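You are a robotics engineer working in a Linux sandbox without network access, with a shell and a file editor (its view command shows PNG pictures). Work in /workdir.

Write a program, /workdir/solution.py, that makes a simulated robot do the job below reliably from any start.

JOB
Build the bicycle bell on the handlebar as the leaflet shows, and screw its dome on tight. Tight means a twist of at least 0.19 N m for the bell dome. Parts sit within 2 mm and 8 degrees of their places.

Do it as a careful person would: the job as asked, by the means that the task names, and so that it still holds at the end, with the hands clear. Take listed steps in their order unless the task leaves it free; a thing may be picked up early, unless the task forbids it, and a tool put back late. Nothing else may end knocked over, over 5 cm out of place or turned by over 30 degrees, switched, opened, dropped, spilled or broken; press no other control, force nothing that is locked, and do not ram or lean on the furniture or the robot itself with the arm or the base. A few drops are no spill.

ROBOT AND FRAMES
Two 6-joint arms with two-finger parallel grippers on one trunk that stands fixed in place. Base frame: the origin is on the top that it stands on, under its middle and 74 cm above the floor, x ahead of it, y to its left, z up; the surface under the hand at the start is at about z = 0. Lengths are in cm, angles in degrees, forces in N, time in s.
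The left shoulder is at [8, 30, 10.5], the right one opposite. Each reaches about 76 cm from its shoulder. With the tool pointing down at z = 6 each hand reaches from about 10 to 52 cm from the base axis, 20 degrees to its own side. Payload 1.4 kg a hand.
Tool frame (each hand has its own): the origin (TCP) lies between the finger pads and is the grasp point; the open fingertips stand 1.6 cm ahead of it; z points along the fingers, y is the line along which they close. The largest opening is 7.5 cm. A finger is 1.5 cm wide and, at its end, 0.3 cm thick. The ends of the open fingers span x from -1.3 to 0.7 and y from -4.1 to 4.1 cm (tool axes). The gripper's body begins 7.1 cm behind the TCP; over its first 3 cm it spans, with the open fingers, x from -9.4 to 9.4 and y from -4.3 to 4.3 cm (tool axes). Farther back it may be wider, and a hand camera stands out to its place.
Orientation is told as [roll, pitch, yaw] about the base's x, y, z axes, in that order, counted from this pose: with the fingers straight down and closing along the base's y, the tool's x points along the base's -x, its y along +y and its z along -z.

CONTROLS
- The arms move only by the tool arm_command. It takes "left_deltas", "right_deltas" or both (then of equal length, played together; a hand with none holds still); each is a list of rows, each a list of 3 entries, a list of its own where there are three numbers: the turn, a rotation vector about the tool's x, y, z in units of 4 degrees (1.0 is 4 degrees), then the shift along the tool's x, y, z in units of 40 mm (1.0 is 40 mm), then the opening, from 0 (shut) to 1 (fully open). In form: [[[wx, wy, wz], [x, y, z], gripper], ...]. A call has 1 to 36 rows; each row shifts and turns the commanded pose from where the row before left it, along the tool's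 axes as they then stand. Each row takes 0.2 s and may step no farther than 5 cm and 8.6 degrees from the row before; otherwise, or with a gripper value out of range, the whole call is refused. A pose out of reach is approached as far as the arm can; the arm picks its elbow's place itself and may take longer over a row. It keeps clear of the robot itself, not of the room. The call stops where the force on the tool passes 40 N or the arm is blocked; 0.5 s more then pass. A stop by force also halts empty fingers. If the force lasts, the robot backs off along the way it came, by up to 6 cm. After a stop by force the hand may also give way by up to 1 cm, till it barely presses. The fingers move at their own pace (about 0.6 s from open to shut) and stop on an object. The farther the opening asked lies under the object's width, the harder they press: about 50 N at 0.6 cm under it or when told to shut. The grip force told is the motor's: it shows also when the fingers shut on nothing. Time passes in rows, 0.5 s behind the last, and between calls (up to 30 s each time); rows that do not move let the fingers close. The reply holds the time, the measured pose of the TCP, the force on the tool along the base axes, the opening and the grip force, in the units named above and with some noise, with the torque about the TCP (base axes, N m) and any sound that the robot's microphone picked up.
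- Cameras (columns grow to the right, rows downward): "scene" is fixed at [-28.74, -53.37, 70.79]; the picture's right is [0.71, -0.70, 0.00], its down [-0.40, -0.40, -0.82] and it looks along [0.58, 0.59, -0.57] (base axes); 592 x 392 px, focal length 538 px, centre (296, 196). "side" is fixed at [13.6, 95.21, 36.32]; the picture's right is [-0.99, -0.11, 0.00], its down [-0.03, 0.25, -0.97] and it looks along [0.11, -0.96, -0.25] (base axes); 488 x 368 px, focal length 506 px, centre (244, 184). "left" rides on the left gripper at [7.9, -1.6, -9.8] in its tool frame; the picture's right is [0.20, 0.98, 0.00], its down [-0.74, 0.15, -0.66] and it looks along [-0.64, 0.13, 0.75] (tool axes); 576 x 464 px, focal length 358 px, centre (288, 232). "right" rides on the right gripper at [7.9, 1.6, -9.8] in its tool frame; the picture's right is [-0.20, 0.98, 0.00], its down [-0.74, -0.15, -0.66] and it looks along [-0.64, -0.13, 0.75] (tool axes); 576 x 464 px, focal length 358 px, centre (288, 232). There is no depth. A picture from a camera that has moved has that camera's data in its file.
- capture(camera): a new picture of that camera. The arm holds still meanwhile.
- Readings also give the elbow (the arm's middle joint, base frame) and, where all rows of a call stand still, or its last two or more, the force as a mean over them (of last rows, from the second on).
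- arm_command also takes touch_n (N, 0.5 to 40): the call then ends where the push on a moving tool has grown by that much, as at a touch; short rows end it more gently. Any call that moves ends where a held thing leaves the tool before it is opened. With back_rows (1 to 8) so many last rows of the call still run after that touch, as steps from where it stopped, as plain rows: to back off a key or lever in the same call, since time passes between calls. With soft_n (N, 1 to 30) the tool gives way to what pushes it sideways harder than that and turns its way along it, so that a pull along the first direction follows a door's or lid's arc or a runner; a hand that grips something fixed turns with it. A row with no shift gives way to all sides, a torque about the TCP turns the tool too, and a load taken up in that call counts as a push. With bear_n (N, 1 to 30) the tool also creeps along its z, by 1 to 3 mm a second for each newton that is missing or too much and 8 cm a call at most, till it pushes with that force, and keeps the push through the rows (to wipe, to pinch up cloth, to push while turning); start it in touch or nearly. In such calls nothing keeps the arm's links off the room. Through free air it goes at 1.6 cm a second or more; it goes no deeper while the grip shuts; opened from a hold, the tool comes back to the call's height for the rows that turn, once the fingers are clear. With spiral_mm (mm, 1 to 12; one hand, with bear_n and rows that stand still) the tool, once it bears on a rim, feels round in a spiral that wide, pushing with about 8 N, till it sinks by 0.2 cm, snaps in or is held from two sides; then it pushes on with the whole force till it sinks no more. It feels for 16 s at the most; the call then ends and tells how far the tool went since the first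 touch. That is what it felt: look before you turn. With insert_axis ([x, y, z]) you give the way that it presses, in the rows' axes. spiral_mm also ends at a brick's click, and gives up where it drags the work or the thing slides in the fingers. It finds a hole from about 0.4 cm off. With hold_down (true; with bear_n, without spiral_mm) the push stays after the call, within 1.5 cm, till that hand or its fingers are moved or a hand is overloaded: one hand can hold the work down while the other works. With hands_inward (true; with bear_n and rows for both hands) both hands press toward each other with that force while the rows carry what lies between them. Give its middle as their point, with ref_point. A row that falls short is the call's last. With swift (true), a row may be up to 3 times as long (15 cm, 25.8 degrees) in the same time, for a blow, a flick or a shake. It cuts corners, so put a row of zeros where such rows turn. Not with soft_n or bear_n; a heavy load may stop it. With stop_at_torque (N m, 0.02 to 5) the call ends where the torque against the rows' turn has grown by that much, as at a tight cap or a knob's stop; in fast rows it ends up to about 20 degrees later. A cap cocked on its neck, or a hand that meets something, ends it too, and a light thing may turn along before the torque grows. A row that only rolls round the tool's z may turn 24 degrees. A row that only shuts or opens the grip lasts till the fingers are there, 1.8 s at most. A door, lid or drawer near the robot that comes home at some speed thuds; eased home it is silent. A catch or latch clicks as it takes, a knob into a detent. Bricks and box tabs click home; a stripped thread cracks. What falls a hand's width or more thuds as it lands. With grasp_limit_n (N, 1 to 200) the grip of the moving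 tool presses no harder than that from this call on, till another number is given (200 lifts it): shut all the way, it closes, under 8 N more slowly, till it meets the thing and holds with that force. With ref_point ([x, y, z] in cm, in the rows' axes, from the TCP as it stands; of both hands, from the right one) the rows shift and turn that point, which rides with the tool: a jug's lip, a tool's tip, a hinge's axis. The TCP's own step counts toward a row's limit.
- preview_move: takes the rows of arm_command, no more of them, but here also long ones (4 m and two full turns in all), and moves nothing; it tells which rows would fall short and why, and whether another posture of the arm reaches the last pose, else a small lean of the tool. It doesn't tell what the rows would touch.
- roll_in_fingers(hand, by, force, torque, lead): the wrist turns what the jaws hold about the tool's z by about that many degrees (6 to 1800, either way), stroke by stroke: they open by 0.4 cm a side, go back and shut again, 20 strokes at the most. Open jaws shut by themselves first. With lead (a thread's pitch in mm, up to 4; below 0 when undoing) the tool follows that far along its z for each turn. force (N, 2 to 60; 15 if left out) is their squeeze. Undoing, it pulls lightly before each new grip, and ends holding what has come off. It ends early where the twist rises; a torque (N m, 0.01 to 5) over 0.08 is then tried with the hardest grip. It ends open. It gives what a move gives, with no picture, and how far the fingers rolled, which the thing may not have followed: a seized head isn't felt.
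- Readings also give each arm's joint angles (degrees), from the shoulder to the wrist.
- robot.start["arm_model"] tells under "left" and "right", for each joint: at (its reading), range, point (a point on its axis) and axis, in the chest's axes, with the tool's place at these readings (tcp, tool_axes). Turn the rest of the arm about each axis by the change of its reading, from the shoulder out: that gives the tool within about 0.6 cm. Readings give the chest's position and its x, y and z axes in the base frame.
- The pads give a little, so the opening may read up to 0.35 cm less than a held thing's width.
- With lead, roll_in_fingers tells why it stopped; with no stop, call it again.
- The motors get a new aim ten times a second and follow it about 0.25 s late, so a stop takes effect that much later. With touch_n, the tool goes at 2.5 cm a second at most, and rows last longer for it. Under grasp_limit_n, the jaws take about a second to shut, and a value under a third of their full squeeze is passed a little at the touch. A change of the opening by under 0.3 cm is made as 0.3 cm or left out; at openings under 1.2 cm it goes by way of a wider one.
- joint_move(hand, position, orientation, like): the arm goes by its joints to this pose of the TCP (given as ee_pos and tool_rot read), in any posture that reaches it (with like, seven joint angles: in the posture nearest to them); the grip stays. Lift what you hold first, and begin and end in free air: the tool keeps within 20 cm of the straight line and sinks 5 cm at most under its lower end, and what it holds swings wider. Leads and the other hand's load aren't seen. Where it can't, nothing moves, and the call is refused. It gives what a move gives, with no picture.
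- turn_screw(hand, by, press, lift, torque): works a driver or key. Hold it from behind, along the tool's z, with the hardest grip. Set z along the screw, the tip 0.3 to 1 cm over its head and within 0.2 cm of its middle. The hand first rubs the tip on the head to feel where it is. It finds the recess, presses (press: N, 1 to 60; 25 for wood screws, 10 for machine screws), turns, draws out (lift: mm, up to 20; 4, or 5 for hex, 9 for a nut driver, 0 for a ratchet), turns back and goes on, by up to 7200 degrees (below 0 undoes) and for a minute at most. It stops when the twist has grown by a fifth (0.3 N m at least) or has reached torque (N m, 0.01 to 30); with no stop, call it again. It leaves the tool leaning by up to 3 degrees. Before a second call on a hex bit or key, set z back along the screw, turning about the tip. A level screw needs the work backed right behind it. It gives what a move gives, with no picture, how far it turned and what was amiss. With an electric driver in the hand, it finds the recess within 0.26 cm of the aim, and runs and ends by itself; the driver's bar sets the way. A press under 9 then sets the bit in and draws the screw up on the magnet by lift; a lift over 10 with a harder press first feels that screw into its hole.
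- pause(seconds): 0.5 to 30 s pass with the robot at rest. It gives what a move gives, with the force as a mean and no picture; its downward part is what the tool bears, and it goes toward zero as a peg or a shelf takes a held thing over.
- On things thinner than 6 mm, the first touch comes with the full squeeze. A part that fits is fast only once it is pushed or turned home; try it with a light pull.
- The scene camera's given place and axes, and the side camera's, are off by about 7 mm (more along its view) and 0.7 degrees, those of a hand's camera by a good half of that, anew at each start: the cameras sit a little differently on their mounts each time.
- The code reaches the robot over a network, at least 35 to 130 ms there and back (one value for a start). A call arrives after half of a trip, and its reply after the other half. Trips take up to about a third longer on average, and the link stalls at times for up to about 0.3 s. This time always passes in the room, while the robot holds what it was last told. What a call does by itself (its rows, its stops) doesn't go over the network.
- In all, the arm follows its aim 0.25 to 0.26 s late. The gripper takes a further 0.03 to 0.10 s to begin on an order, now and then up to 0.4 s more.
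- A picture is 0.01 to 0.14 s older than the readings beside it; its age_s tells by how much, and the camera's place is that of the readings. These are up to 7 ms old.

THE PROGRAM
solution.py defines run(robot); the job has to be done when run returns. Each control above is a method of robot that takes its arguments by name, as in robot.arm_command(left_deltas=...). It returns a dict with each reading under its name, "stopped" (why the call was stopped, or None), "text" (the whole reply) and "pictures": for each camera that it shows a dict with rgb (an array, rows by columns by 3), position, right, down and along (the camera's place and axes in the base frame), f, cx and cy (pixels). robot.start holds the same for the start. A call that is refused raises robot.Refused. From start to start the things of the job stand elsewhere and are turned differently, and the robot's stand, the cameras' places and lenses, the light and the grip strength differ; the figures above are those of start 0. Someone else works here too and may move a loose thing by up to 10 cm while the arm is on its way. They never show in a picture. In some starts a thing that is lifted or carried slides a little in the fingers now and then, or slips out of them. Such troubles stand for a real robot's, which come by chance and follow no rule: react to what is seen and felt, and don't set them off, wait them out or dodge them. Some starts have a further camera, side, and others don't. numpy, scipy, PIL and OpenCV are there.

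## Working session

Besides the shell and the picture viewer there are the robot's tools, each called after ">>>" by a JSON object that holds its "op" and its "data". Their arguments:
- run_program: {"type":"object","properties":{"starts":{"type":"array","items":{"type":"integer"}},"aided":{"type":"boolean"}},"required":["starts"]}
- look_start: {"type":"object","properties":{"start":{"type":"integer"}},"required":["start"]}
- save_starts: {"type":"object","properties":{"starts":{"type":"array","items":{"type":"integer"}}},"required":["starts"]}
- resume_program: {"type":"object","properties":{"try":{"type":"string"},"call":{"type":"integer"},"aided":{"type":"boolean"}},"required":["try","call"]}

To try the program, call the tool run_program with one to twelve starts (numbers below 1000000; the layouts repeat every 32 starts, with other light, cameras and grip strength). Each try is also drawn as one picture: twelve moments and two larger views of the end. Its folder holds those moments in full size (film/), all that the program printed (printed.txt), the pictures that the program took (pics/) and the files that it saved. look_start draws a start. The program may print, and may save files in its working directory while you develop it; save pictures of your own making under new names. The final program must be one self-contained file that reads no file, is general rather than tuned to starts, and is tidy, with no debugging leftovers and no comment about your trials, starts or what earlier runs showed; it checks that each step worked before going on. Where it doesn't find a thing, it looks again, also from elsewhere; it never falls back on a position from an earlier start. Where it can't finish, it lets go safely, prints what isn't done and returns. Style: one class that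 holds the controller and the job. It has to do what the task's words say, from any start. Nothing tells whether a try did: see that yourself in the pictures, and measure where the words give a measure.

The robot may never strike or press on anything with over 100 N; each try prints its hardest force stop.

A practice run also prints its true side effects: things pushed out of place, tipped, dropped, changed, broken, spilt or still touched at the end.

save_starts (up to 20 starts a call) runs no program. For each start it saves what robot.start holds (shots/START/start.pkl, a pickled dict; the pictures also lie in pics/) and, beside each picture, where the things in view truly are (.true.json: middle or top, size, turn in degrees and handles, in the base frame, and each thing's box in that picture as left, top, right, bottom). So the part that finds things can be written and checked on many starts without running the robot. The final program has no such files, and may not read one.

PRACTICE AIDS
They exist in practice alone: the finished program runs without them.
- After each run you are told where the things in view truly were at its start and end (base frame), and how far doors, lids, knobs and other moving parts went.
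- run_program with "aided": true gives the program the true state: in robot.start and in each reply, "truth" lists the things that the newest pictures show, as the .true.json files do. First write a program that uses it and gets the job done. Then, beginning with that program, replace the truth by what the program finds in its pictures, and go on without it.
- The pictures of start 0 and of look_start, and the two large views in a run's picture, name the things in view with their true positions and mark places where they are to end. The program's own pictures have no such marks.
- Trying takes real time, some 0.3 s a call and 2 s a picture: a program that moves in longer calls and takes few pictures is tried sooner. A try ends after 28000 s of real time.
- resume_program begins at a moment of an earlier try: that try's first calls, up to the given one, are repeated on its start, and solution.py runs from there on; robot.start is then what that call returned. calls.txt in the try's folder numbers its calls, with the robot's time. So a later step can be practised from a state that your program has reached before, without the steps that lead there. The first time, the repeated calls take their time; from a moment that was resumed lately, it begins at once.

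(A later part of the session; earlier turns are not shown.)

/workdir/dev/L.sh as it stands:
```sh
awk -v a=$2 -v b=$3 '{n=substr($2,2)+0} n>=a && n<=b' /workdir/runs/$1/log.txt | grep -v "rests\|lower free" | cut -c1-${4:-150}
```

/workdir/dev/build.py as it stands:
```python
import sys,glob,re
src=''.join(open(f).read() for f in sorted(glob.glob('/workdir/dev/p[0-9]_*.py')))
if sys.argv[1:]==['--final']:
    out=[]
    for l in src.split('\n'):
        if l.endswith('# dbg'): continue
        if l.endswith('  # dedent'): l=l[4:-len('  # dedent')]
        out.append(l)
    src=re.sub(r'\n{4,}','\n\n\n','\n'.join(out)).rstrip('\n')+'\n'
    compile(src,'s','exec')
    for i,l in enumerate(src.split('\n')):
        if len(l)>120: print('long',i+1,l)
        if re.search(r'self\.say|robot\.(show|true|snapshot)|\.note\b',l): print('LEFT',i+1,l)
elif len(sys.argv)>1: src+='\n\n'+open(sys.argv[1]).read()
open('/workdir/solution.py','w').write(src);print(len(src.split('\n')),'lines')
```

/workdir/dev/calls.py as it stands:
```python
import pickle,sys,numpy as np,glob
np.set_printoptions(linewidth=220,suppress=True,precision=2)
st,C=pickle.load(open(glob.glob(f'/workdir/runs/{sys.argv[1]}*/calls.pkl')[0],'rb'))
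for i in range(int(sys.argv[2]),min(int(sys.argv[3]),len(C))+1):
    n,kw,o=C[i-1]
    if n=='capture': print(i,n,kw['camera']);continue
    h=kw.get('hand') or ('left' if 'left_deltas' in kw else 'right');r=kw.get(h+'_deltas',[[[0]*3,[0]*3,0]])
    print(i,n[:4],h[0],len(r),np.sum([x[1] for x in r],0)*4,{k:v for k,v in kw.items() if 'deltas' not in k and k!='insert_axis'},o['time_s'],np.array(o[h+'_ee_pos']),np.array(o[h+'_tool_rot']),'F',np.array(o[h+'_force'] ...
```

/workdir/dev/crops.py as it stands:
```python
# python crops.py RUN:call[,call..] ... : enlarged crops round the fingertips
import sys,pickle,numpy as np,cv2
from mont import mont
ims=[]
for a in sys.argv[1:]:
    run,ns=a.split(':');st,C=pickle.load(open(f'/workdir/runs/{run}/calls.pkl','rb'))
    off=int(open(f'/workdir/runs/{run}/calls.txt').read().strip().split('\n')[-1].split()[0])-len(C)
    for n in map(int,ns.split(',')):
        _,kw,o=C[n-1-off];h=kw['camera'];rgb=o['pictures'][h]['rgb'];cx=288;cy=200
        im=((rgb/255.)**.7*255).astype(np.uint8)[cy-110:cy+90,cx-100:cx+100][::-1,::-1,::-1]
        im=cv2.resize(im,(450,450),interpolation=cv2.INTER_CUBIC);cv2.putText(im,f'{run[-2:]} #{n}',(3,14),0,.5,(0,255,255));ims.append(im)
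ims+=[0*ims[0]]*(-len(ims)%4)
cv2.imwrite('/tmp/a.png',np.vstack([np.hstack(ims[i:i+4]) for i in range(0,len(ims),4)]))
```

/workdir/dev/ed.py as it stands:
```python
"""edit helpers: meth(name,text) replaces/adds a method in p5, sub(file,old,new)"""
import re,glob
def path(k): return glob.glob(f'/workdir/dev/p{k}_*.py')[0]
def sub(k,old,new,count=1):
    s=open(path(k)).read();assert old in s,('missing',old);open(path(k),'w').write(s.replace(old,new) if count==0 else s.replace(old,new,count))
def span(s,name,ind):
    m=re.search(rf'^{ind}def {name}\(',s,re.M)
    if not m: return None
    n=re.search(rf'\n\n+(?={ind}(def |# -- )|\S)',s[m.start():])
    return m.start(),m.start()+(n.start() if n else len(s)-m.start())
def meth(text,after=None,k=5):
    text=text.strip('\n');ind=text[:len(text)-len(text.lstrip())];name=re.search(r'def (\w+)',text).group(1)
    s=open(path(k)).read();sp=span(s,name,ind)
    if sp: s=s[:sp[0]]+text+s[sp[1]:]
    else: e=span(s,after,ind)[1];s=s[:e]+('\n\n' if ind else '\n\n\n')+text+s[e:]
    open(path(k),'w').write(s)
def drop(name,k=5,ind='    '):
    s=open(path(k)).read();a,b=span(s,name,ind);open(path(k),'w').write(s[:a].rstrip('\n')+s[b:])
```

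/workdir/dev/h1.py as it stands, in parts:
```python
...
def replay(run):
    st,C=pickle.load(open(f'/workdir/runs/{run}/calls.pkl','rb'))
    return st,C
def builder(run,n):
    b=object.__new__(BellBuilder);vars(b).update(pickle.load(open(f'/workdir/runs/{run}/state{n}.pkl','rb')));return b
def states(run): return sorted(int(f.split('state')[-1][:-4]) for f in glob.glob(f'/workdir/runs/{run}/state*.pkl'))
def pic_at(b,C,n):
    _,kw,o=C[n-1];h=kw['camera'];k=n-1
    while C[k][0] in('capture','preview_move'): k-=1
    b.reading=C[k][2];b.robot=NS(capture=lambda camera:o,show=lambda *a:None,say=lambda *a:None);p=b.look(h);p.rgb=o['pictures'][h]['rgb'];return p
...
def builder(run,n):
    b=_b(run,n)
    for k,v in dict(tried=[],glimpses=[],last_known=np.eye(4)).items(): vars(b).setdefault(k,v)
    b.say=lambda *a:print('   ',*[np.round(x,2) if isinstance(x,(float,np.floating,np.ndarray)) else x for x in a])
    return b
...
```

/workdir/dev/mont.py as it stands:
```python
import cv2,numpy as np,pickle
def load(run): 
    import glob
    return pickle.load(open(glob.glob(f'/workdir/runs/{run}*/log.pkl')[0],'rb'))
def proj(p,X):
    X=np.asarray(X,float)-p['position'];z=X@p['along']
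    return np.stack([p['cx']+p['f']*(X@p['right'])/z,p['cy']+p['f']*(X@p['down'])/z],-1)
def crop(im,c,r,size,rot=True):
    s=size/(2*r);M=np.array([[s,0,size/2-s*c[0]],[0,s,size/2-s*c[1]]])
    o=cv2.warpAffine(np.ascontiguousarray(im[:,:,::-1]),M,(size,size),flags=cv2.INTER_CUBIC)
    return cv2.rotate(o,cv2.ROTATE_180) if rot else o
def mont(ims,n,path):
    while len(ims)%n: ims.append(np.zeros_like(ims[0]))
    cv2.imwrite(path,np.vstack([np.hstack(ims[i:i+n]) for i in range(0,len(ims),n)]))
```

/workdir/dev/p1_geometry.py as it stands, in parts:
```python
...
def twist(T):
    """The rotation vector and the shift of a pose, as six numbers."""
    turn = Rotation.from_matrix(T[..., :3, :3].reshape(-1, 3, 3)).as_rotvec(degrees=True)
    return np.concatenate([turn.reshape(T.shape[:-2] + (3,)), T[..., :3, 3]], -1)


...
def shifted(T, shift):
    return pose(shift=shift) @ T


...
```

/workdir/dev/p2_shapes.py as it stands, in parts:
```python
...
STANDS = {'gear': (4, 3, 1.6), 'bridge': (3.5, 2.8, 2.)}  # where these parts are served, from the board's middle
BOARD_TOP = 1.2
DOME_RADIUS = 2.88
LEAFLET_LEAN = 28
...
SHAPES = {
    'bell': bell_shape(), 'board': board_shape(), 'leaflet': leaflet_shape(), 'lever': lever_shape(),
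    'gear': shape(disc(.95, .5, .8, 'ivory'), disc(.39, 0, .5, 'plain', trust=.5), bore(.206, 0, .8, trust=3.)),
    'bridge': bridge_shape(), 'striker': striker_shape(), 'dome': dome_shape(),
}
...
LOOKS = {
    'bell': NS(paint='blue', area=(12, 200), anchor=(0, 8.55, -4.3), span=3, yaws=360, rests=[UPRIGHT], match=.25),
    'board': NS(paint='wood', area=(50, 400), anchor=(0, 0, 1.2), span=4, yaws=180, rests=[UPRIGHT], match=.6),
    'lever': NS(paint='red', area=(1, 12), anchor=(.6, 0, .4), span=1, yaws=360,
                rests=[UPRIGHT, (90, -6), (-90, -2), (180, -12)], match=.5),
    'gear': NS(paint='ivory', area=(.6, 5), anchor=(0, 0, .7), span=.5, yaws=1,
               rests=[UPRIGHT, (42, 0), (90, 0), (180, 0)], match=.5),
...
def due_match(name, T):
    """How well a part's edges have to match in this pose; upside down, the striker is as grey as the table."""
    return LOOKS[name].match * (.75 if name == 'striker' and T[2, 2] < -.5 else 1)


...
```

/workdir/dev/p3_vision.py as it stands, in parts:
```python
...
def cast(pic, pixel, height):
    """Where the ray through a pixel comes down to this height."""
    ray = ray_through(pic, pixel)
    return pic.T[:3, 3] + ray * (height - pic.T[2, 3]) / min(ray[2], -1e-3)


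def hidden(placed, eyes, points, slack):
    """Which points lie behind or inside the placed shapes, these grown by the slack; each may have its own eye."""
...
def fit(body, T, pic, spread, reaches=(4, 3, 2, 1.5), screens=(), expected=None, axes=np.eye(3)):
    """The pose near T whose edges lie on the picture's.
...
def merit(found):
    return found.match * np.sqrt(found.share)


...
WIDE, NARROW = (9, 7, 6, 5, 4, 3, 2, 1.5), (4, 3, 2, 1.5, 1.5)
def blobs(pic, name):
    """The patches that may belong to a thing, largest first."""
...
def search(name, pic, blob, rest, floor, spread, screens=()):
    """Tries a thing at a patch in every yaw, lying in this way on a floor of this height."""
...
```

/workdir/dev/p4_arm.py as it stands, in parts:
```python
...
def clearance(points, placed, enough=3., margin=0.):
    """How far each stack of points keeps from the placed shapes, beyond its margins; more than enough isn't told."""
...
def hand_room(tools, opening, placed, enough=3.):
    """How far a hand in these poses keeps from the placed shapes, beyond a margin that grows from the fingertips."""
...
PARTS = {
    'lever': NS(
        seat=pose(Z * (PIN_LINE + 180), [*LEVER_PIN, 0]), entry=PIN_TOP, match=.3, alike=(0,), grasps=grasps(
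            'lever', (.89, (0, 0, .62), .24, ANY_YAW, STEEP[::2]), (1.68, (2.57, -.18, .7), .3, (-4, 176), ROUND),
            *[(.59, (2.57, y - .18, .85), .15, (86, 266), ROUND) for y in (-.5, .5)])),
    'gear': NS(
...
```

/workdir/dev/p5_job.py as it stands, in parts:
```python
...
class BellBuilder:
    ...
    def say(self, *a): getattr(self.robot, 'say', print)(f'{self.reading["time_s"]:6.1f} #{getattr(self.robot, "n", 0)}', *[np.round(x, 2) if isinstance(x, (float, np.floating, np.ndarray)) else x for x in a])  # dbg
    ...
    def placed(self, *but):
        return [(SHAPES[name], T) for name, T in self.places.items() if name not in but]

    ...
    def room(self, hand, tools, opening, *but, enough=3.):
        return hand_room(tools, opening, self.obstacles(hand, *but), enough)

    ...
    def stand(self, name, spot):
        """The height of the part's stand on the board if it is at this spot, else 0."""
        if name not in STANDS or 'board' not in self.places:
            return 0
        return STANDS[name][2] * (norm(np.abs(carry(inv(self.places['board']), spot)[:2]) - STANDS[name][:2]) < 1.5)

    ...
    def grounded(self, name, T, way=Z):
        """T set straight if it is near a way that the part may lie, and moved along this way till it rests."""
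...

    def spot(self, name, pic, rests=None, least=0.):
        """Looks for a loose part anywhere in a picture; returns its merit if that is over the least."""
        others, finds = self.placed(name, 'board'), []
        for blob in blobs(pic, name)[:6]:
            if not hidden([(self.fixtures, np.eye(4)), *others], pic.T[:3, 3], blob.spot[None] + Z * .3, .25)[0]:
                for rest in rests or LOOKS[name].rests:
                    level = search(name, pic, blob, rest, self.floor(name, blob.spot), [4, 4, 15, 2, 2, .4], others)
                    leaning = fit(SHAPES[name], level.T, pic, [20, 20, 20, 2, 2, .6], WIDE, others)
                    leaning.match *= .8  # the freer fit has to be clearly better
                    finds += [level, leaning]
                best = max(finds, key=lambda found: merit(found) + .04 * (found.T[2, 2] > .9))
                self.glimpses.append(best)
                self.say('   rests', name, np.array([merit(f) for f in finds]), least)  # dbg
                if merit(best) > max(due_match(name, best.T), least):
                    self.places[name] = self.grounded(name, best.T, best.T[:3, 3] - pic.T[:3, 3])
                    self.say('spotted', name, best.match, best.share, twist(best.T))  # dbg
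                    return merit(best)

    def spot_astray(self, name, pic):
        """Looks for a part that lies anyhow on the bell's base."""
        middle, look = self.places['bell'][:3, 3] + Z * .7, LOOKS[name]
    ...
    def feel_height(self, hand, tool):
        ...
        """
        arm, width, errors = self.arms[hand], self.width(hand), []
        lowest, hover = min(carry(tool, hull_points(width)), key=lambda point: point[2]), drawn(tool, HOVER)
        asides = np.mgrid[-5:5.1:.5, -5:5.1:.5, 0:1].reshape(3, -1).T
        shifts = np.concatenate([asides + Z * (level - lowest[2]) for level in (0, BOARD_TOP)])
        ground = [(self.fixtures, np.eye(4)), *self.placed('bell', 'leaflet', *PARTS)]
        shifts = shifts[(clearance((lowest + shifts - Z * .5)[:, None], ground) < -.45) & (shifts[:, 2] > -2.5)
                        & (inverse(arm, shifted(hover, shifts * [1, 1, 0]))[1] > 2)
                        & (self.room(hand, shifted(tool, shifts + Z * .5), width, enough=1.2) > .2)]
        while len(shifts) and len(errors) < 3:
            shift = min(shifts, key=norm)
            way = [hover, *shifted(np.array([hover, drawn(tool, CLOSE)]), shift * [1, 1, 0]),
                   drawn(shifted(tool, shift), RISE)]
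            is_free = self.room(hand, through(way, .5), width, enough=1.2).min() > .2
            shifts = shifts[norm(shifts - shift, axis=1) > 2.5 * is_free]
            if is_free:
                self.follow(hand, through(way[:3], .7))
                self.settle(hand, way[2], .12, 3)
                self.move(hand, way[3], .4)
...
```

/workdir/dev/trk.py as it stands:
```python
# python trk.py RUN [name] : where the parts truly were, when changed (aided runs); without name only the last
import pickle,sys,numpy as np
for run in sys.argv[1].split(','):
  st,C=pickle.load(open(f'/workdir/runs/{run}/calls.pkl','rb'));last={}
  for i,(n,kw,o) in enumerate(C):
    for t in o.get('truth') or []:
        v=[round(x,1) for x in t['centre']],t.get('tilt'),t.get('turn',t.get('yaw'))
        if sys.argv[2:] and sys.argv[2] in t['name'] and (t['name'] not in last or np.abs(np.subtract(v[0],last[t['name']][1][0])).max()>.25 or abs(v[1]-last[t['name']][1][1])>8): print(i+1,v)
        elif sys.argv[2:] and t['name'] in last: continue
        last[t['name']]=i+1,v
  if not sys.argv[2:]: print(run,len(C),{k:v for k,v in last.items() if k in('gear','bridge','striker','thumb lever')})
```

```bash
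cd /workdir/dev; sh L.sh 054_start712 164 345 170 | grep -v "anchor\|rests\|lower\|touch\|inspect\|check lever\|#[0-9]* off" | cut -c1-150 | head -70; python trk.py 054_start712 gear | sed -n 4,40p | tr '\n' ' '
```

```text
 263.1 #164 TROUBLE the gear has slipped out of the fingers
 264.0 #166 spotted gear 0.82 1.0 [-179.     -1.89   -2.99   41.97   -2.3     0.91]
 264.0 #167 == advance gear
 264.0 #167 plan gear right stop 0 total 5.58 efforts 0.41 0.41 pick [  0.    -0.   -73.79  42.06  -2.32   2.05] put [  0.    -0.   -73.79  42.06  -2.
 278.6 #170 hover gear [ 0.69  0.71 -2.18 -0.07 -0.17  0.   -0.02 -0.05] 1.0 [-0.8   0.04 -2.46 -0.16  0.32  0.02]
 292.0 #185 close gear [0.72 0.74] 0.95 [-0.28  0.06 -0.31  0.03  0.16 -0.  ]
 292.0 #185 true TRUE dz 0.01 free -0.18 tilt 180
 297.0 #191 grip 0.0 39.0
 297.0 #191 TROUBLE the fingers missed the gear
 307.2 #195 spotted gear 0.84 1.0 [90.9  -0.29 -0.14 41.72 -1.66  0.85]
 320.6 #200 == advance gear
 320.6 #200 plan gear right stop 0 total 11.04 efforts 0.55 0.55 pick [-19.48  -3.88  87.62  41.37  -2.06   2.26] put [-19.48  -3.88  87.62  41.37  -2
 331.3 #202 hover gear [  0.23   0.24 -11.88   2.38 -10.84   0.11   0.05  -0.45] 1.0 [ 0.09  0.    1.97 -0.12  0.02 -0.01]
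 331.3 #202 TROUBLE the gear is no longer where it was
 339.4 #206 spotted gear 0.76 1.0 [ 79.74 -58.94 -54.7   42.07  -1.84   0.7 ]
 353.7 #211 == advance gear
 353.7 #211 no plan 76.91 3.24
 364.0 #213 spotted gear 0.75 1.0 [-177.26   -3.04   -2.41   41.97   -1.96    0.79]
 364.0 #213 plan gear right stop 0 total 5.59 efforts 0.43 0.43 pick [ -0.    -0.   136.97  41.93  -1.92   2.05] put [ -0.    -0.   136.97  41.93  -1.
 374.1 #215 hover gear [ 0.57  0.59  2.73  1.25  0.71 -0.07  0.09 -0.22] 1.0 [ 0.65  0.33 -0.22 -0.28 -0.02  0.03]
 385.4 #227 close gear [0.72 0.73] 0.96 [ 0.18  0.09  0.27 -0.04 -0.18 -0.  ]
 385.4 #227 true 
 388.9 #231 grip 0.0 35.2
 388.9 #231 TROUBLE the fingers missed the gear
 406.1 #237 spotted gear 0.65 1.0 [ 1.15 -0.65 -0.19 41.7  -2.97 -0.05]
 413.9 #242 == advance gear
 413.9 #242 plan gear right stop 1 total 0.75 efforts 0.28 0.47 pick [  4.71  -1.96 134.75  41.71  -3.06   1.9 ] put [ 2.11 -3.62 60.36 30.72 -4.39  9
 420.9 #244 hover gear [ 0.47  0.57 -5.64 -4.22  1.23 -0.02  0.06 -0.17] 1.0 [-6.04 -4.51  0.8  -0.02  0.65 -0.23]
 420.9 #244 spotted gear 0.61 1.0 [-177.43    3.48    3.41   41.53   -2.16    0.62]
 420.9 #244 plan gear right stop 0 total 5.63 efforts 0.46 0.46 pick [  0.     0.   -47.25  41.64  -2.31   2.06] put [  0.     0.   -47.25  41.64  -2.
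 434.1 #247 hover gear [ 0.68  0.71 -2.34 -0.6   0.48  0.02 -0.03 -0.08] 1.0 [-0.83 -0.17 -1.17 -0.07  0.19  0.02]
 449.8 #262 close gear [0.71 0.76] 0.95 [-0.34  0.02 -0.35  0.13 -0.17  0.  ]
 449.8 #262 true TRUE dz -0.00 free -0.04 tilt 180
 455.0 #268 grip 0.63 49.9
 456.6 #270 hold gear [0.58 0.61] [ 0.04 -0.35 -0.06  0.05 -0.02 -0.  ] TRUE dz -0.02 free 0.40 tilt 178
 456.6 #270 meeting 3.97 0.32 [36.57  2.14 15.92] (array([-0.,  1., -0.]), array([ 0.5, -0. , -0.9])) (array([ 0.1, -1. , -0.1]), array([ 0.5,  0.1, -
 463.9 #271 TROUBLE the gear has slipped out of the fingers
 476.0 #277 spotted gear 0.8 1.0 [178.19   0.17   2.71  42.09  -2.11   0.88]
 476.0 #278 == advance gear
 476.0 #278 plan gear right stop 0 total 5.9 efforts 0.78 0.78 pick [  9.17  -7.02 104.81  42.2   -2.33   2.05] put [  9.17  -7.02 104.81  42.2   -2.3
 492.5 #281 hover gear [ 0.59  0.64  2.35  1.36 -0.81 -0.01  0.11 -0.15] 1.0 [ 0.95  0.42  0.41 -0.51  0.15  0.02]
 492.5 #281 spotted gear 0.69 1.0 [87.46  3.62  3.72 41.61 -1.64  0.62]
 492.5 #281 plan gear right stop 0 total 11.99 efforts 1.5 1.5 pick [-19.53  -4.78  92.54  41.32  -2.26   2.27] put [-19.53  -4.78  92.54  41.32  -2.2
 502.0 #283 hover gear [ 0.19  0.22 -0.59 -0.94  2.03  0.08  0.15 -0.36] 1.0 [ 0.07  0.02  1.16 -0.31  0.79 -0.01]
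 502.0 #283 TROUBLE the gear is no longer where it was
 515.0 #288 spotted gear 0.8 1.0 [-178.75   -0.2    -3.56   42.07   -1.91    0.99]
 524.5 #292 == advance gear
 524.5 #292 plan gear right stop 0 total 6.53 efforts 1.36 1.36 pick [ -0.    -0.   150.13  42.12  -1.83   2.05] put [ -0.    -0.   150.13  42.12  -1.
 536.3 #294 hover gear [ 0.59  0.62  2.64  2.29 -1.05 -0.12  0.1  -0.31] 1.0 [ 0.51  0.57  0.66 -0.51 -0.04  0.  ]
 546.8 #305 close gear [0.73 0.74] 0.98 [ 0.1   0.17  0.84  0.06  0.01 -0.  ]
 546.8 #305 true TRUE dz 0.01 free -0.17 tilt 180
 552.5 #312 grip 0.0 38.1
 552.5 #312 TROUBLE the fingers missed the gear
 561.4 #316 spotted gear 0.68 0.78 [ 0.12 -0.77  0.36 41.73 -2.43 -0.12]
 561.4 #317 == advance gear
 561.4 #317 plan gear right stop 1 total 1.56 efforts 1.09 0.47 pick [ -1.56  -3.8  -44.62  41.61  -2.49   1.9 ] put [ 2.11 -3.62 60.36 30.72 -4.39  9
 569.7 #319 hover gear [ 0.61  0.64  2.04 -0.22 -0.38  0.04 -0.03 -0.11] 1.0 [ 0.41  0.22  0.18  0.03  0.92 -0.07]
 569.7 #319 spotted gear 0.68 1.0 [177.99   1.84   2.27  41.77  -1.75   0.81]
 569.7 #319 plan gear left stop 0 total 6.51 efforts 1.39 1.39 pick [  -9.06   -7.1  -103.52   41.82   -1.56    2.04] put [  -9.06   -7.1  -103.52   4
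 578.4 #320 tight route [8.97 8.2  4.   0.92 0.98 1.04 2.38 2.38 2.38 2.07 2.07 2.07]
 585.8 #322 hover gear [ 0.61  0.66 -2.42  0.79 -0.03  0.   -0.06 -0.09] 1.0 [-1.14  0.23 -0.06  0.19 -0.43  0.02]
 585.8 #322 plan gear right stop 0 total 6.5 efforts 1.33 1.33 pick [ -0.    -0.   -73.88  41.98  -2.24   2.04] put [ -0.    -0.   -73.88  41.98  -2.2
 599.6 #325 hover gear [ 0.71  0.73 -2.18 -0.1  -0.52 -0.   -0.   -0.03] 1.0 [-0.95 -0.07  0.59 -0.17  0.4   0.03]
 615.6 #341 close gear [0.69 0.72] 0.98 [-0.3   0.05 -0.54  0.09 -0.13  0.  ]
 615.6 #341 true TRUE dz -0.01 free 0.07 tilt 180
125 ([43.7, 24.4, 0.9], 85, -35.0) 126 ([44.0, 25.3, 0.4], 0, -94.0) 163 ([43.9, 25.0, 3.1], 2, -94.0) 164 ([41.8, -2.7, 0.4], 180, -32.0) 231 ([41.5, -2.8, 0.4], 180, -23.0) 269 ([41.5, -2.8, 3.3], 178, -24.0) 271 ([41.6, -2.5, 0.4], 180, -22.0) 349 ([41.8, -2.5, 3.0], 180, -22.0) 351 ([22.6, -1.2, 16.7], 95, 175.0) 365 ([22.4, -1.6, 17.3], 96, 173.0) 367 ([17.4, 2.1, 3.8], 1, -25.0) 369 ([17.4, 2.0, 1.2], 0, -25.0) 370 ([17.4, 2.0, 0.9], 0, -25.0) 372 ([17.3, 1.8, 0.5], 0, -25.0) 400 ([17.2, 1.9, 3.5], 2, -24.0) 401 ([30.1, -4.6, 11.7], 1, 6.0) 402 ([30.3, -4.5, 11.0], 1, 7.0) 406 ([30.5, -4.2, 9.4], 2, 7.0) 407 ([30.7, -4.5, 9.4], 1, 7.0) 416 ([30.4, -4.6, 9.0], 2, 7.0) 418 ([30.5, -4.7, 8.7], 1, 7.0) 421 ([30.5, -4.7, 8.4], 1, 7.0) 423 ([30.5, -4.7, 8.1], 1, 7.0) 429 ([30.5, -4.6, 7.6], 6, 7.0) 
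```

```bash
cd /workdir/dev; sh L.sh 054_start712 176 191 170 | grep "lower\|touch" | cut -c1-130;  sh L.sh 054_start712 222 231 170 | grep "lower\|touch" | cut -c1-130; sh L.sh 054_start712 255 268 170 | grep "lower\|touch\| off" | cut -c1-130; python calls.py 054_start712 184 191 | cut -c1-150; python crops.py 054_start712:185,227,262,305; echo; sh L.sh 054_start707 172 350 170 | grep -v "anchor\|rests\|inspect\|check\|#[0-9]* off\|advance" | cut -c1-140 | head -50; python trk.py 054_start707 bridge | sed -n 3,14p | tr '\n' ' '
```

```text
 289.9 #182 lower bears [-0.06  0.24 -0.01 -0.07 -0.01 -0.2 ] 0.94 4.2
 290.7 #183 touch [ 0.    0.   -0.44] -0.2 drift [ 0.    0.    0.    0.    0.   -0.03]
 383.3 #224 lower bears [-0.25  0.1   0.18 -0.02 -0.03 -0.27] 0.3 4.8
 384.0 #225 touch [ 0.    0.   -0.45] -0.27 drift [ 0.    0.    0.    0.    0.   -0.03]
 445.6 #258 lower bears [-0.08 -0.06  0.01 -0.   -0.07  0.11] 0.34 3.6
 446.3 #259 touch [-1.    1.   -0.45] 0.11 drift [ 0.    0.    0.    0.    0.   -0.03]
 455.0 #268 off [0.   0.09 0.   0.05 0.   0.  ]
184 arm_ r 4 [ 0.03 -0.1  -1.67] {} 292.0 [41.85 -2.93  3.12] [ -1.9  -0.2 -77.3] F [ 0.   0.1 -0.2] T [-0.01 -0.03  0.  ] 1.79 0.0 
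185 capture right
186 arm_ r 1 [0.15 0.12 0.18] {} 293.0 [41.99 -2.85  3.14] [ -1.6  -0.2 -77.7] F [2.3 2.2 0.4] T [0.02 0.05 0.02] 1.79 0.0 
187 arm_ r 1 [ 0.05 -0.01  0.22] {} 293.8 [42.   -2.79  3.06] [ -1.5  -0.1 -77.7] F [ 0.1 -0.5 -0.4] T [0.   0.02 0.01] 1.79 0.1 
188 arm_ r 1 [ 0.02 -0.03  0.22] {} 294.5 [41.89 -2.81  2.76] [ -1.5  -0.1 -77.7] F [0.  0.9 0.1] T [ 0.   -0.02 -0.02] 1.79 0.0 
189 arm_ r 1 [0.02 0.03 0.22] {} 295.3 [41.96 -2.79  2.76] [ -1.4  -0.1 -77.8] F [-0.5 -0.1 -0.1] T [-0.02 -0.03  0.01] 1.79 0.1 
190 arm_ r 1 [ 0.02 -0.01  0.22] {} 296.1 [41.92 -2.74  2.37] [ -1.1  -0.4 -77.7] F [1.7 1.4 0.3] T [-0.02  0.   -0.03] 1.79 0.0 
191 arm_ r 1 [0 0 0] {'grasp_limit_n': 200} 297.0 [41.92 -2.63  2.48] [ -1.   -0.4 -77.6] F [0.2 0.4 0.4] T [ 0.03 -0.01  0.02] 0.0 39.0 

 253.2 #172 TEST DROP bridge [29.45  0.75  8.98]
 253.2 #172 TROUBLE test drop
 260.4 #176 spotted bridge 0.9 1.0 [ 1.53 -0.15 78.48 29.46  1.08  1.07]
 266.5 #180 grasp seated lever right 0.2 0.89
 286.1 #191 grip 0.73 58.7
 288.3 #193 release 0.23 [ 0.23  0.16  0.12  0.01 -0.08]
 290.1 #196 plan bridge right stop 1 total 1.06 efforts 0.5 0.56 pick [  0.     0.   -11.52  29.44   1.02   2.9 ] put [  0.     0.   -47.09 
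 300.2 #198 hover bridge [ 0.88  0.9  -3.6  -0.78 -1.58  0.   -0.01  0.01] 1.0 [-0.39 -0.03 -0.24  0.02 -0.29  0.07]
 307.3 #204 lower bears [-0.21  0.29 -0.06  0.01 -0.11 -0.76] 0.57 4.5
 308.0 #205 touch [ 0.    0.   -0.09] -0.76 drift [-0.07  0.02  0.1   0.09 -0.19 -0.18]
 318.8 #215 lower bears [ 0.18  0.03 -0.07  0.06  0.08 -0.  ] 0.66 5.0
 319.5 #216 touch [ 2.5   0.5  -0.09] -0.0 drift [-0.07  0.02  0.1   0.09 -0.19 -0.18]
 323.3 #219 close bridge [0.85 0.88] 1.0 [-0.13 -0.04  0.21 -0.06  0.04  0.  ]
 323.3 #219 true TRUE dz 0.01 free 0.07 tilt 0
 328.6 #225 lower bears [-0.18  0.01 -0.05  0.02 -0.05 -0.61] 0.9 5.2
 329.3 #226 TROUBLE a finger has come down on something by the bridge
 334.6 #230 spotted bridge 0.87 1.0 [ 1.51  3.38 77.55 29.37  0.73  1.24]
 342.2 #236 plan bridge right stop 1 total 1.33 efforts 0.61 0.72 pick [  0.     0.   167.57  29.33   0.74   2.91] put [ -0.     0.   132.91
 351.7 #238 hover bridge [ 0.89  0.89  1.32 -0.12 -0.72  0.01  0.    0.02] 1.0 [ 0.21 -0.01  0.58  0.01  0.35  0.05]
 362.6 #248 lower bears [-0.    0.07  0.    0.02  0.01  0.06] 0.51 4.4
 363.4 #249 touch [-1.    2.   -0.11] 0.06 drift [-0.   -0.04 -0.35  0.16  0.51 -0.23]
 366.9 #252 close bridge [0.82 0.83] 1.0 [ 0.08 -0.01  0.15  0.06 -0.01  0.  ]
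 366.9 #252 true TRUE dz 0.00 free 0.16 tilt 0
 371.5 #257 lower bears [-0.13  0.2  -0.14  0.   -0.01 -0.63] 0.68 4.1
 372.2 #258 TROUBLE a finger has come down on something by the bridge
 377.7 #262 spotted bridge 0.86 1.0 [ 2.54 -0.5  77.83 29.4   1.12  1.05]
 385.4 #266 plan bridge right stop 1 total 2.0 efforts 1.44 0.56 pick [  0.     0.   -12.16  29.45   1.05   2.9 ] put [  0.     0.   -47.09 
 391.3 #268 hover bridge [ 0.88  0.89 -2.47 -1.17 -1.08 -0.01 -0.01  0.02] 1.0 [-0.3  -0.14  0.44  0.02 -0.28  0.07]
 398.3 #274 lower bears [-0.25  0.18 -0.14 -0.02 -0.13 -0.8 ] 0.37 4.4
 399.1 #275 touch [ 0.    0.   -0.11] -0.8 drift [-0.05  0.02  0.02  0.06 -0.07 -0.15]
 410.5 #286 lower bears [-0.14  0.08  0.05 -0.08 -0.03 -0.02] 0.23 3.6
 411.2 #287 touch [ 2.5   0.5  -0.11] -0.02 drift [-0.05  0.02  0.02  0.06 -0.07 -0.15]
 415.2 #290 close bridge [0.88 0.89] 1.0 [-0.1  -0.03 -0.02 -0.05  0.02  0.  ]
 415.2 #290 true TRUE dz 0.00 free 0.05 tilt 0
 418.1 #293 lower bears [-0.5   0.4  -0.07 -0.07 -0.04 -0.67] 0.32 4.2
 418.9 #294 TROUBLE a finger has come down on something by the bridge
 425.8 #298 spotted bridge 0.86 1.0 [ 1.27  0.37 78.6  29.56  0.91  1.06]
 435.3 #304 plan bridge right stop 1 total 2.61 efforts 1.9 0.71 pick [ -5.88   0.59 168.51  29.29   0.84   2.9 ] put [ -4.64   2.02 132.84 
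 445.1 #306 hover bridge [ 0.91  0.91  0.53  0.73 -0.17  0.01 -0.01  0.04] 1.0 [ 0.18 -0.   -0.47 -0.03  0.27  0.07]
 452.8 #312 lower bears [-0.13  0.22  0.06 -0.07 -0.05 -0.39] 0.19 3.8
 453.5 #313 touch [ 1.5   1.5  -0.07] -0.39 drift [-0.04 -0.01 -0.43  0.15  0.51 -0.24]
 457.1 #316 close bridge [0.72 0.78] 1.0 [-0.15  0.02 -0.06  0.18 -0.12 -0.  ]
 457.1 #316 true TRUE dz 0.01 free -0.32 tilt 0
 461.7 #321 lower bears [-0.21  0.14 -0.2   0.07 -0.07 -0.24] 0.24 4.4
 463.4 #323 grip 2.58 0.0
 463.4 #323 TROUBLE the fingers missed the bridge
 473.7 #327 spotted bridge 0.87 0.73 [-0.44  1.33 76.95 29.39  0.96  1.2 ]
 479.6 #331 plan bridge right stop 4 total 3.02 efforts 0.53 0.46 pick [-0.    0.   76.95 29.41  1.02  2.89] put [ 0.    0.   60.   16.03 -6
 488.3 #333 hover bridge [ 0.83  0.86  0.2  -2.85  0.06 -0.   -0.03  0.06] 0.98 [ 0.64 -0.55  0.92  0.03  0.05  0.02]
 497.8 #342 lower bears [-0.49  0.36 -0.   -0.09 -0.06 -0.06] 0.38 4.1
170 ([30.3, 1.0, 9.0], 1, -101.0) 171 ([30.2, 0.9, 1.4], 0, -102.0) 351 ([30.2, 1.0, 4.7], 0, -102.0) 352 ([17.2, -6.8, 3.7], 0, -119.0) 354 ([16.9, -6.6, 1.1], 1, -120.0) 356 ([16.9, -6.6, 0.7], 1, -120.0) 357 ([16.9, -6.7, 0.4], 1, -120.0) 386 ([16.8, -6.7, 3.4], 0, -120.0) 387 ([29.0, -15.1, 12.1], 1, -137.0) 388 ([28.9, -15.3, 11.0], 1, -137.0) 391 ([29.3, -15.3, 10.8], 1, -136.0) 394 ([29.2, -15.4, 9.7], 2, -136.0) 
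```

View /tmp/a.png

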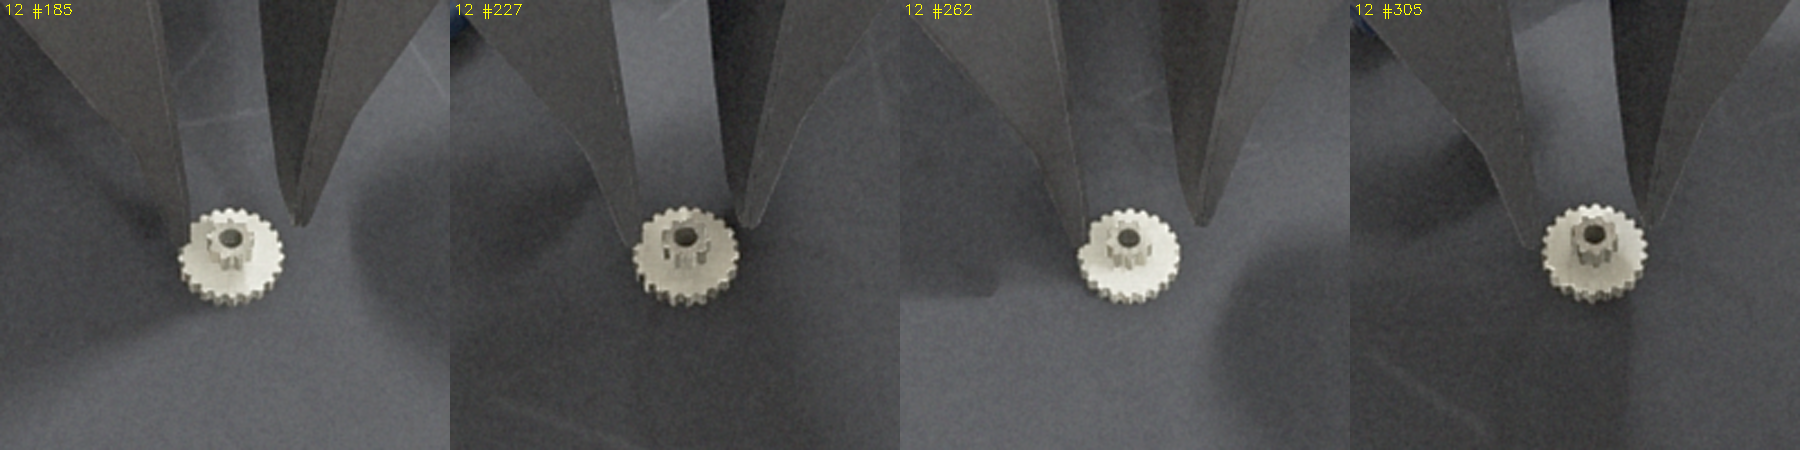

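```bash
cd /workdir/dev; cat > ed62.py <<'E'
from ed import *
sub(2, "BOARD_TOP = 1.2\n", "BOARD_TOP, BRACKET_TOP = 1.2, 6.66\n")
sub(2, "'gear': NS(paint='ivory', area=(.6, 5)", "'gear': NS(paint='ivory', area=(.6, 7)")
sub(5, """                        & (self.room(hand, shifted(tool, shifts + Z * .5), width, enough=1.2) > .2)]
""", """                        & (self.room(hand, shifted(tool, shifts + Z * .5), width, enough=1.2) > .2)
                        & (hand_room(shifted(tool, shifts), width, self.placed('board'), 1.2) > .15)]
""")
meth('''
    def floors(self, name, pic, blob):
        """The heights at which a part may lie if it shows in this patch: down below, or on top of the bracket."""
        things, heights = [(self.fixtures, np.eye(4)), *self.placed(name, 'board')], np.arange(0, 2.2, .05)
        column = (blob.spot * [1, 1, 0] + np.outer(heights, Z))[:, None]
        below = heights[clearance(column, self.placed('leaflet', *PARTS)) < .02].max(initial=self.stand(name, blob.spot))
        under = cast(pic, blob.pixel, BRACKET_TOP + .5) - Z * .6
        return ([below] * (not hidden(things, pic.T[:3, 3], blob.spot[None] + Z * .3, .25)[0])
                + [BRACKET_TOP] * bool(clearance(under[None], [(SHAPES['bell'], self.places['bell'])]) < 0))
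''', after='stand')
drop('floor')
meth('''
    def spot(self, name, pic, rests=None, least=0.):
        """Looks for a loose part anywhere in a picture; returns its merit if that is over the least."""
        others = self.placed(name, 'board')
        for blob in blobs(pic, name)[:6]:
            finds = []
            for floor, rest in product(self.floors(name, pic, blob), rests or LOOKS[name].rests):
                level = search(name, pic, blob, rest, floor, [4, 4, 15, 2, 2, .4], others)
                leaning = fit(SHAPES[name], level.T, pic, [20, 20, 20, 2, 2, .6], WIDE, others)
                leaning.match *= .8  # the freer fit has to be clearly better
                finds += [level, leaning]
            if finds:
                best = max(finds, key=lambda found: merit(found) + .04 * (found.T[2, 2] > .9))
                self.glimpses.append(best)
                self.say('   rests', name, np.array([merit(f) for f in finds]), least)  # dbg
                if merit(best) > max(due_match(name, best.T), least):
                    self.places[name] = self.grounded(name, best.T, best.T[:3, 3] - pic.T[:3, 3])
                    self.say('spotted', name, best.match, best.share, twist(best.T))  # dbg
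                    return merit(best)
''')
E
python ed62.py; python build.py; grep -n "self.floor(" p5_job.py; cat > g40.py <<'E'
# merits of false finds on the bracket top
from h1 import *
import sys,time
runs=sorted(os.path.basename(d) for d in glob.glob('/workdir/runs/054_*'))
runs=[r for r in runs if '716' not in r][int(sys.argv[1])::2]
for run in runs:
    st,C=replay(run); s=states(run)[0]; b=builder(run,s); b.say=lambda *a:None; out={}
    for n in [i+1 for i,c in enumerate(C[:s]) if c[0]=='capture']:
        pic=pic_at(b,C,n)
        for name in PARTS:
            for blob in blobs(pic,name)[:6]:
                if BRACKET_TOP in b.floors(name,pic,blob):
                    out.setdefault(name,[]).append(round(max(merit(search(name,pic,blob,r,BRACKET_TOP,[4,4,15,2,2,.4],b.placed(name,'board'))) for r in LOOKS[name].rests),2))
    print(run,{k:(len(v),float(max(v))) for k,v in out.items()},flush=True)
E
(python g40.py 0 > /tmp/o0 2>&1 & python g40.py 1 > /tmp/o1 2>&1; wait); cat /tmp/o0 /tmp/o1; python - <<'E'
from h1 import *
run='054_start716'; st,C=replay(run); b=builder(run,[s for s in states(run) if s>=103][0])
for n in [i+1 for i,c in enumerate(C[:166]) if c[0]=='capture' and i>102]:
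    pic=pic_at(b,C,n); b.say=lambda *a:None; b.places.pop('gear',None); m=b.spot('gear',pic)
    if m: print(n,round(m,2),twist(b.places['gear']))
E
```

```text
2054 lines
054_start705 {'gear': (10, 0.42), 'dome': (3, 0.11), 'bridge': (2, 0.26)}
054_start707 {'gear': (4, 0.27)}
054_start709 {'gear': (12, 0.53), 'dome': (1, 0.14)}
054_start712 {'gear': (13, 0.46), 'dome': (3, 0.1)}
054_start715 {'gear': (6, 0.35), 'striker': (2, 0.29), 'dome': (2, 0.11)}
054_start719 {'gear': (7, 0.37), 'dome': (1, 0.09)}
054_start706 {'gear': (10, 0.41), 'dome': (2, 0.08)}
054_start708 {'gear': (8, 0.43), 'dome': (3, 0.1)}
054_start710 {'gear': (7, 0.33)}
054_start714 {'gear': (6, 0.44), 'dome': (1, 0.1)}
054_start718 {'gear': (5, 0.4), 'dome': (3, 0.14), 'bridge': (1, 0.25)}
110 0.59 [ 0.   -0.    0.19 30.4   2.3   6.65]
114 0.65 [ 10.06  57.79 150.56  45.17   0.17   0.26]
115 0.53 [ 11.05  57.04 148.59  45.12   0.19   0.26]
155 0.73 [ 38.22 -21.43 -55.82 -11.26  21.39   0.26]
156 0.7 [ 38.44 -20.81 -54.2  -11.9   22.44   0.26]
```

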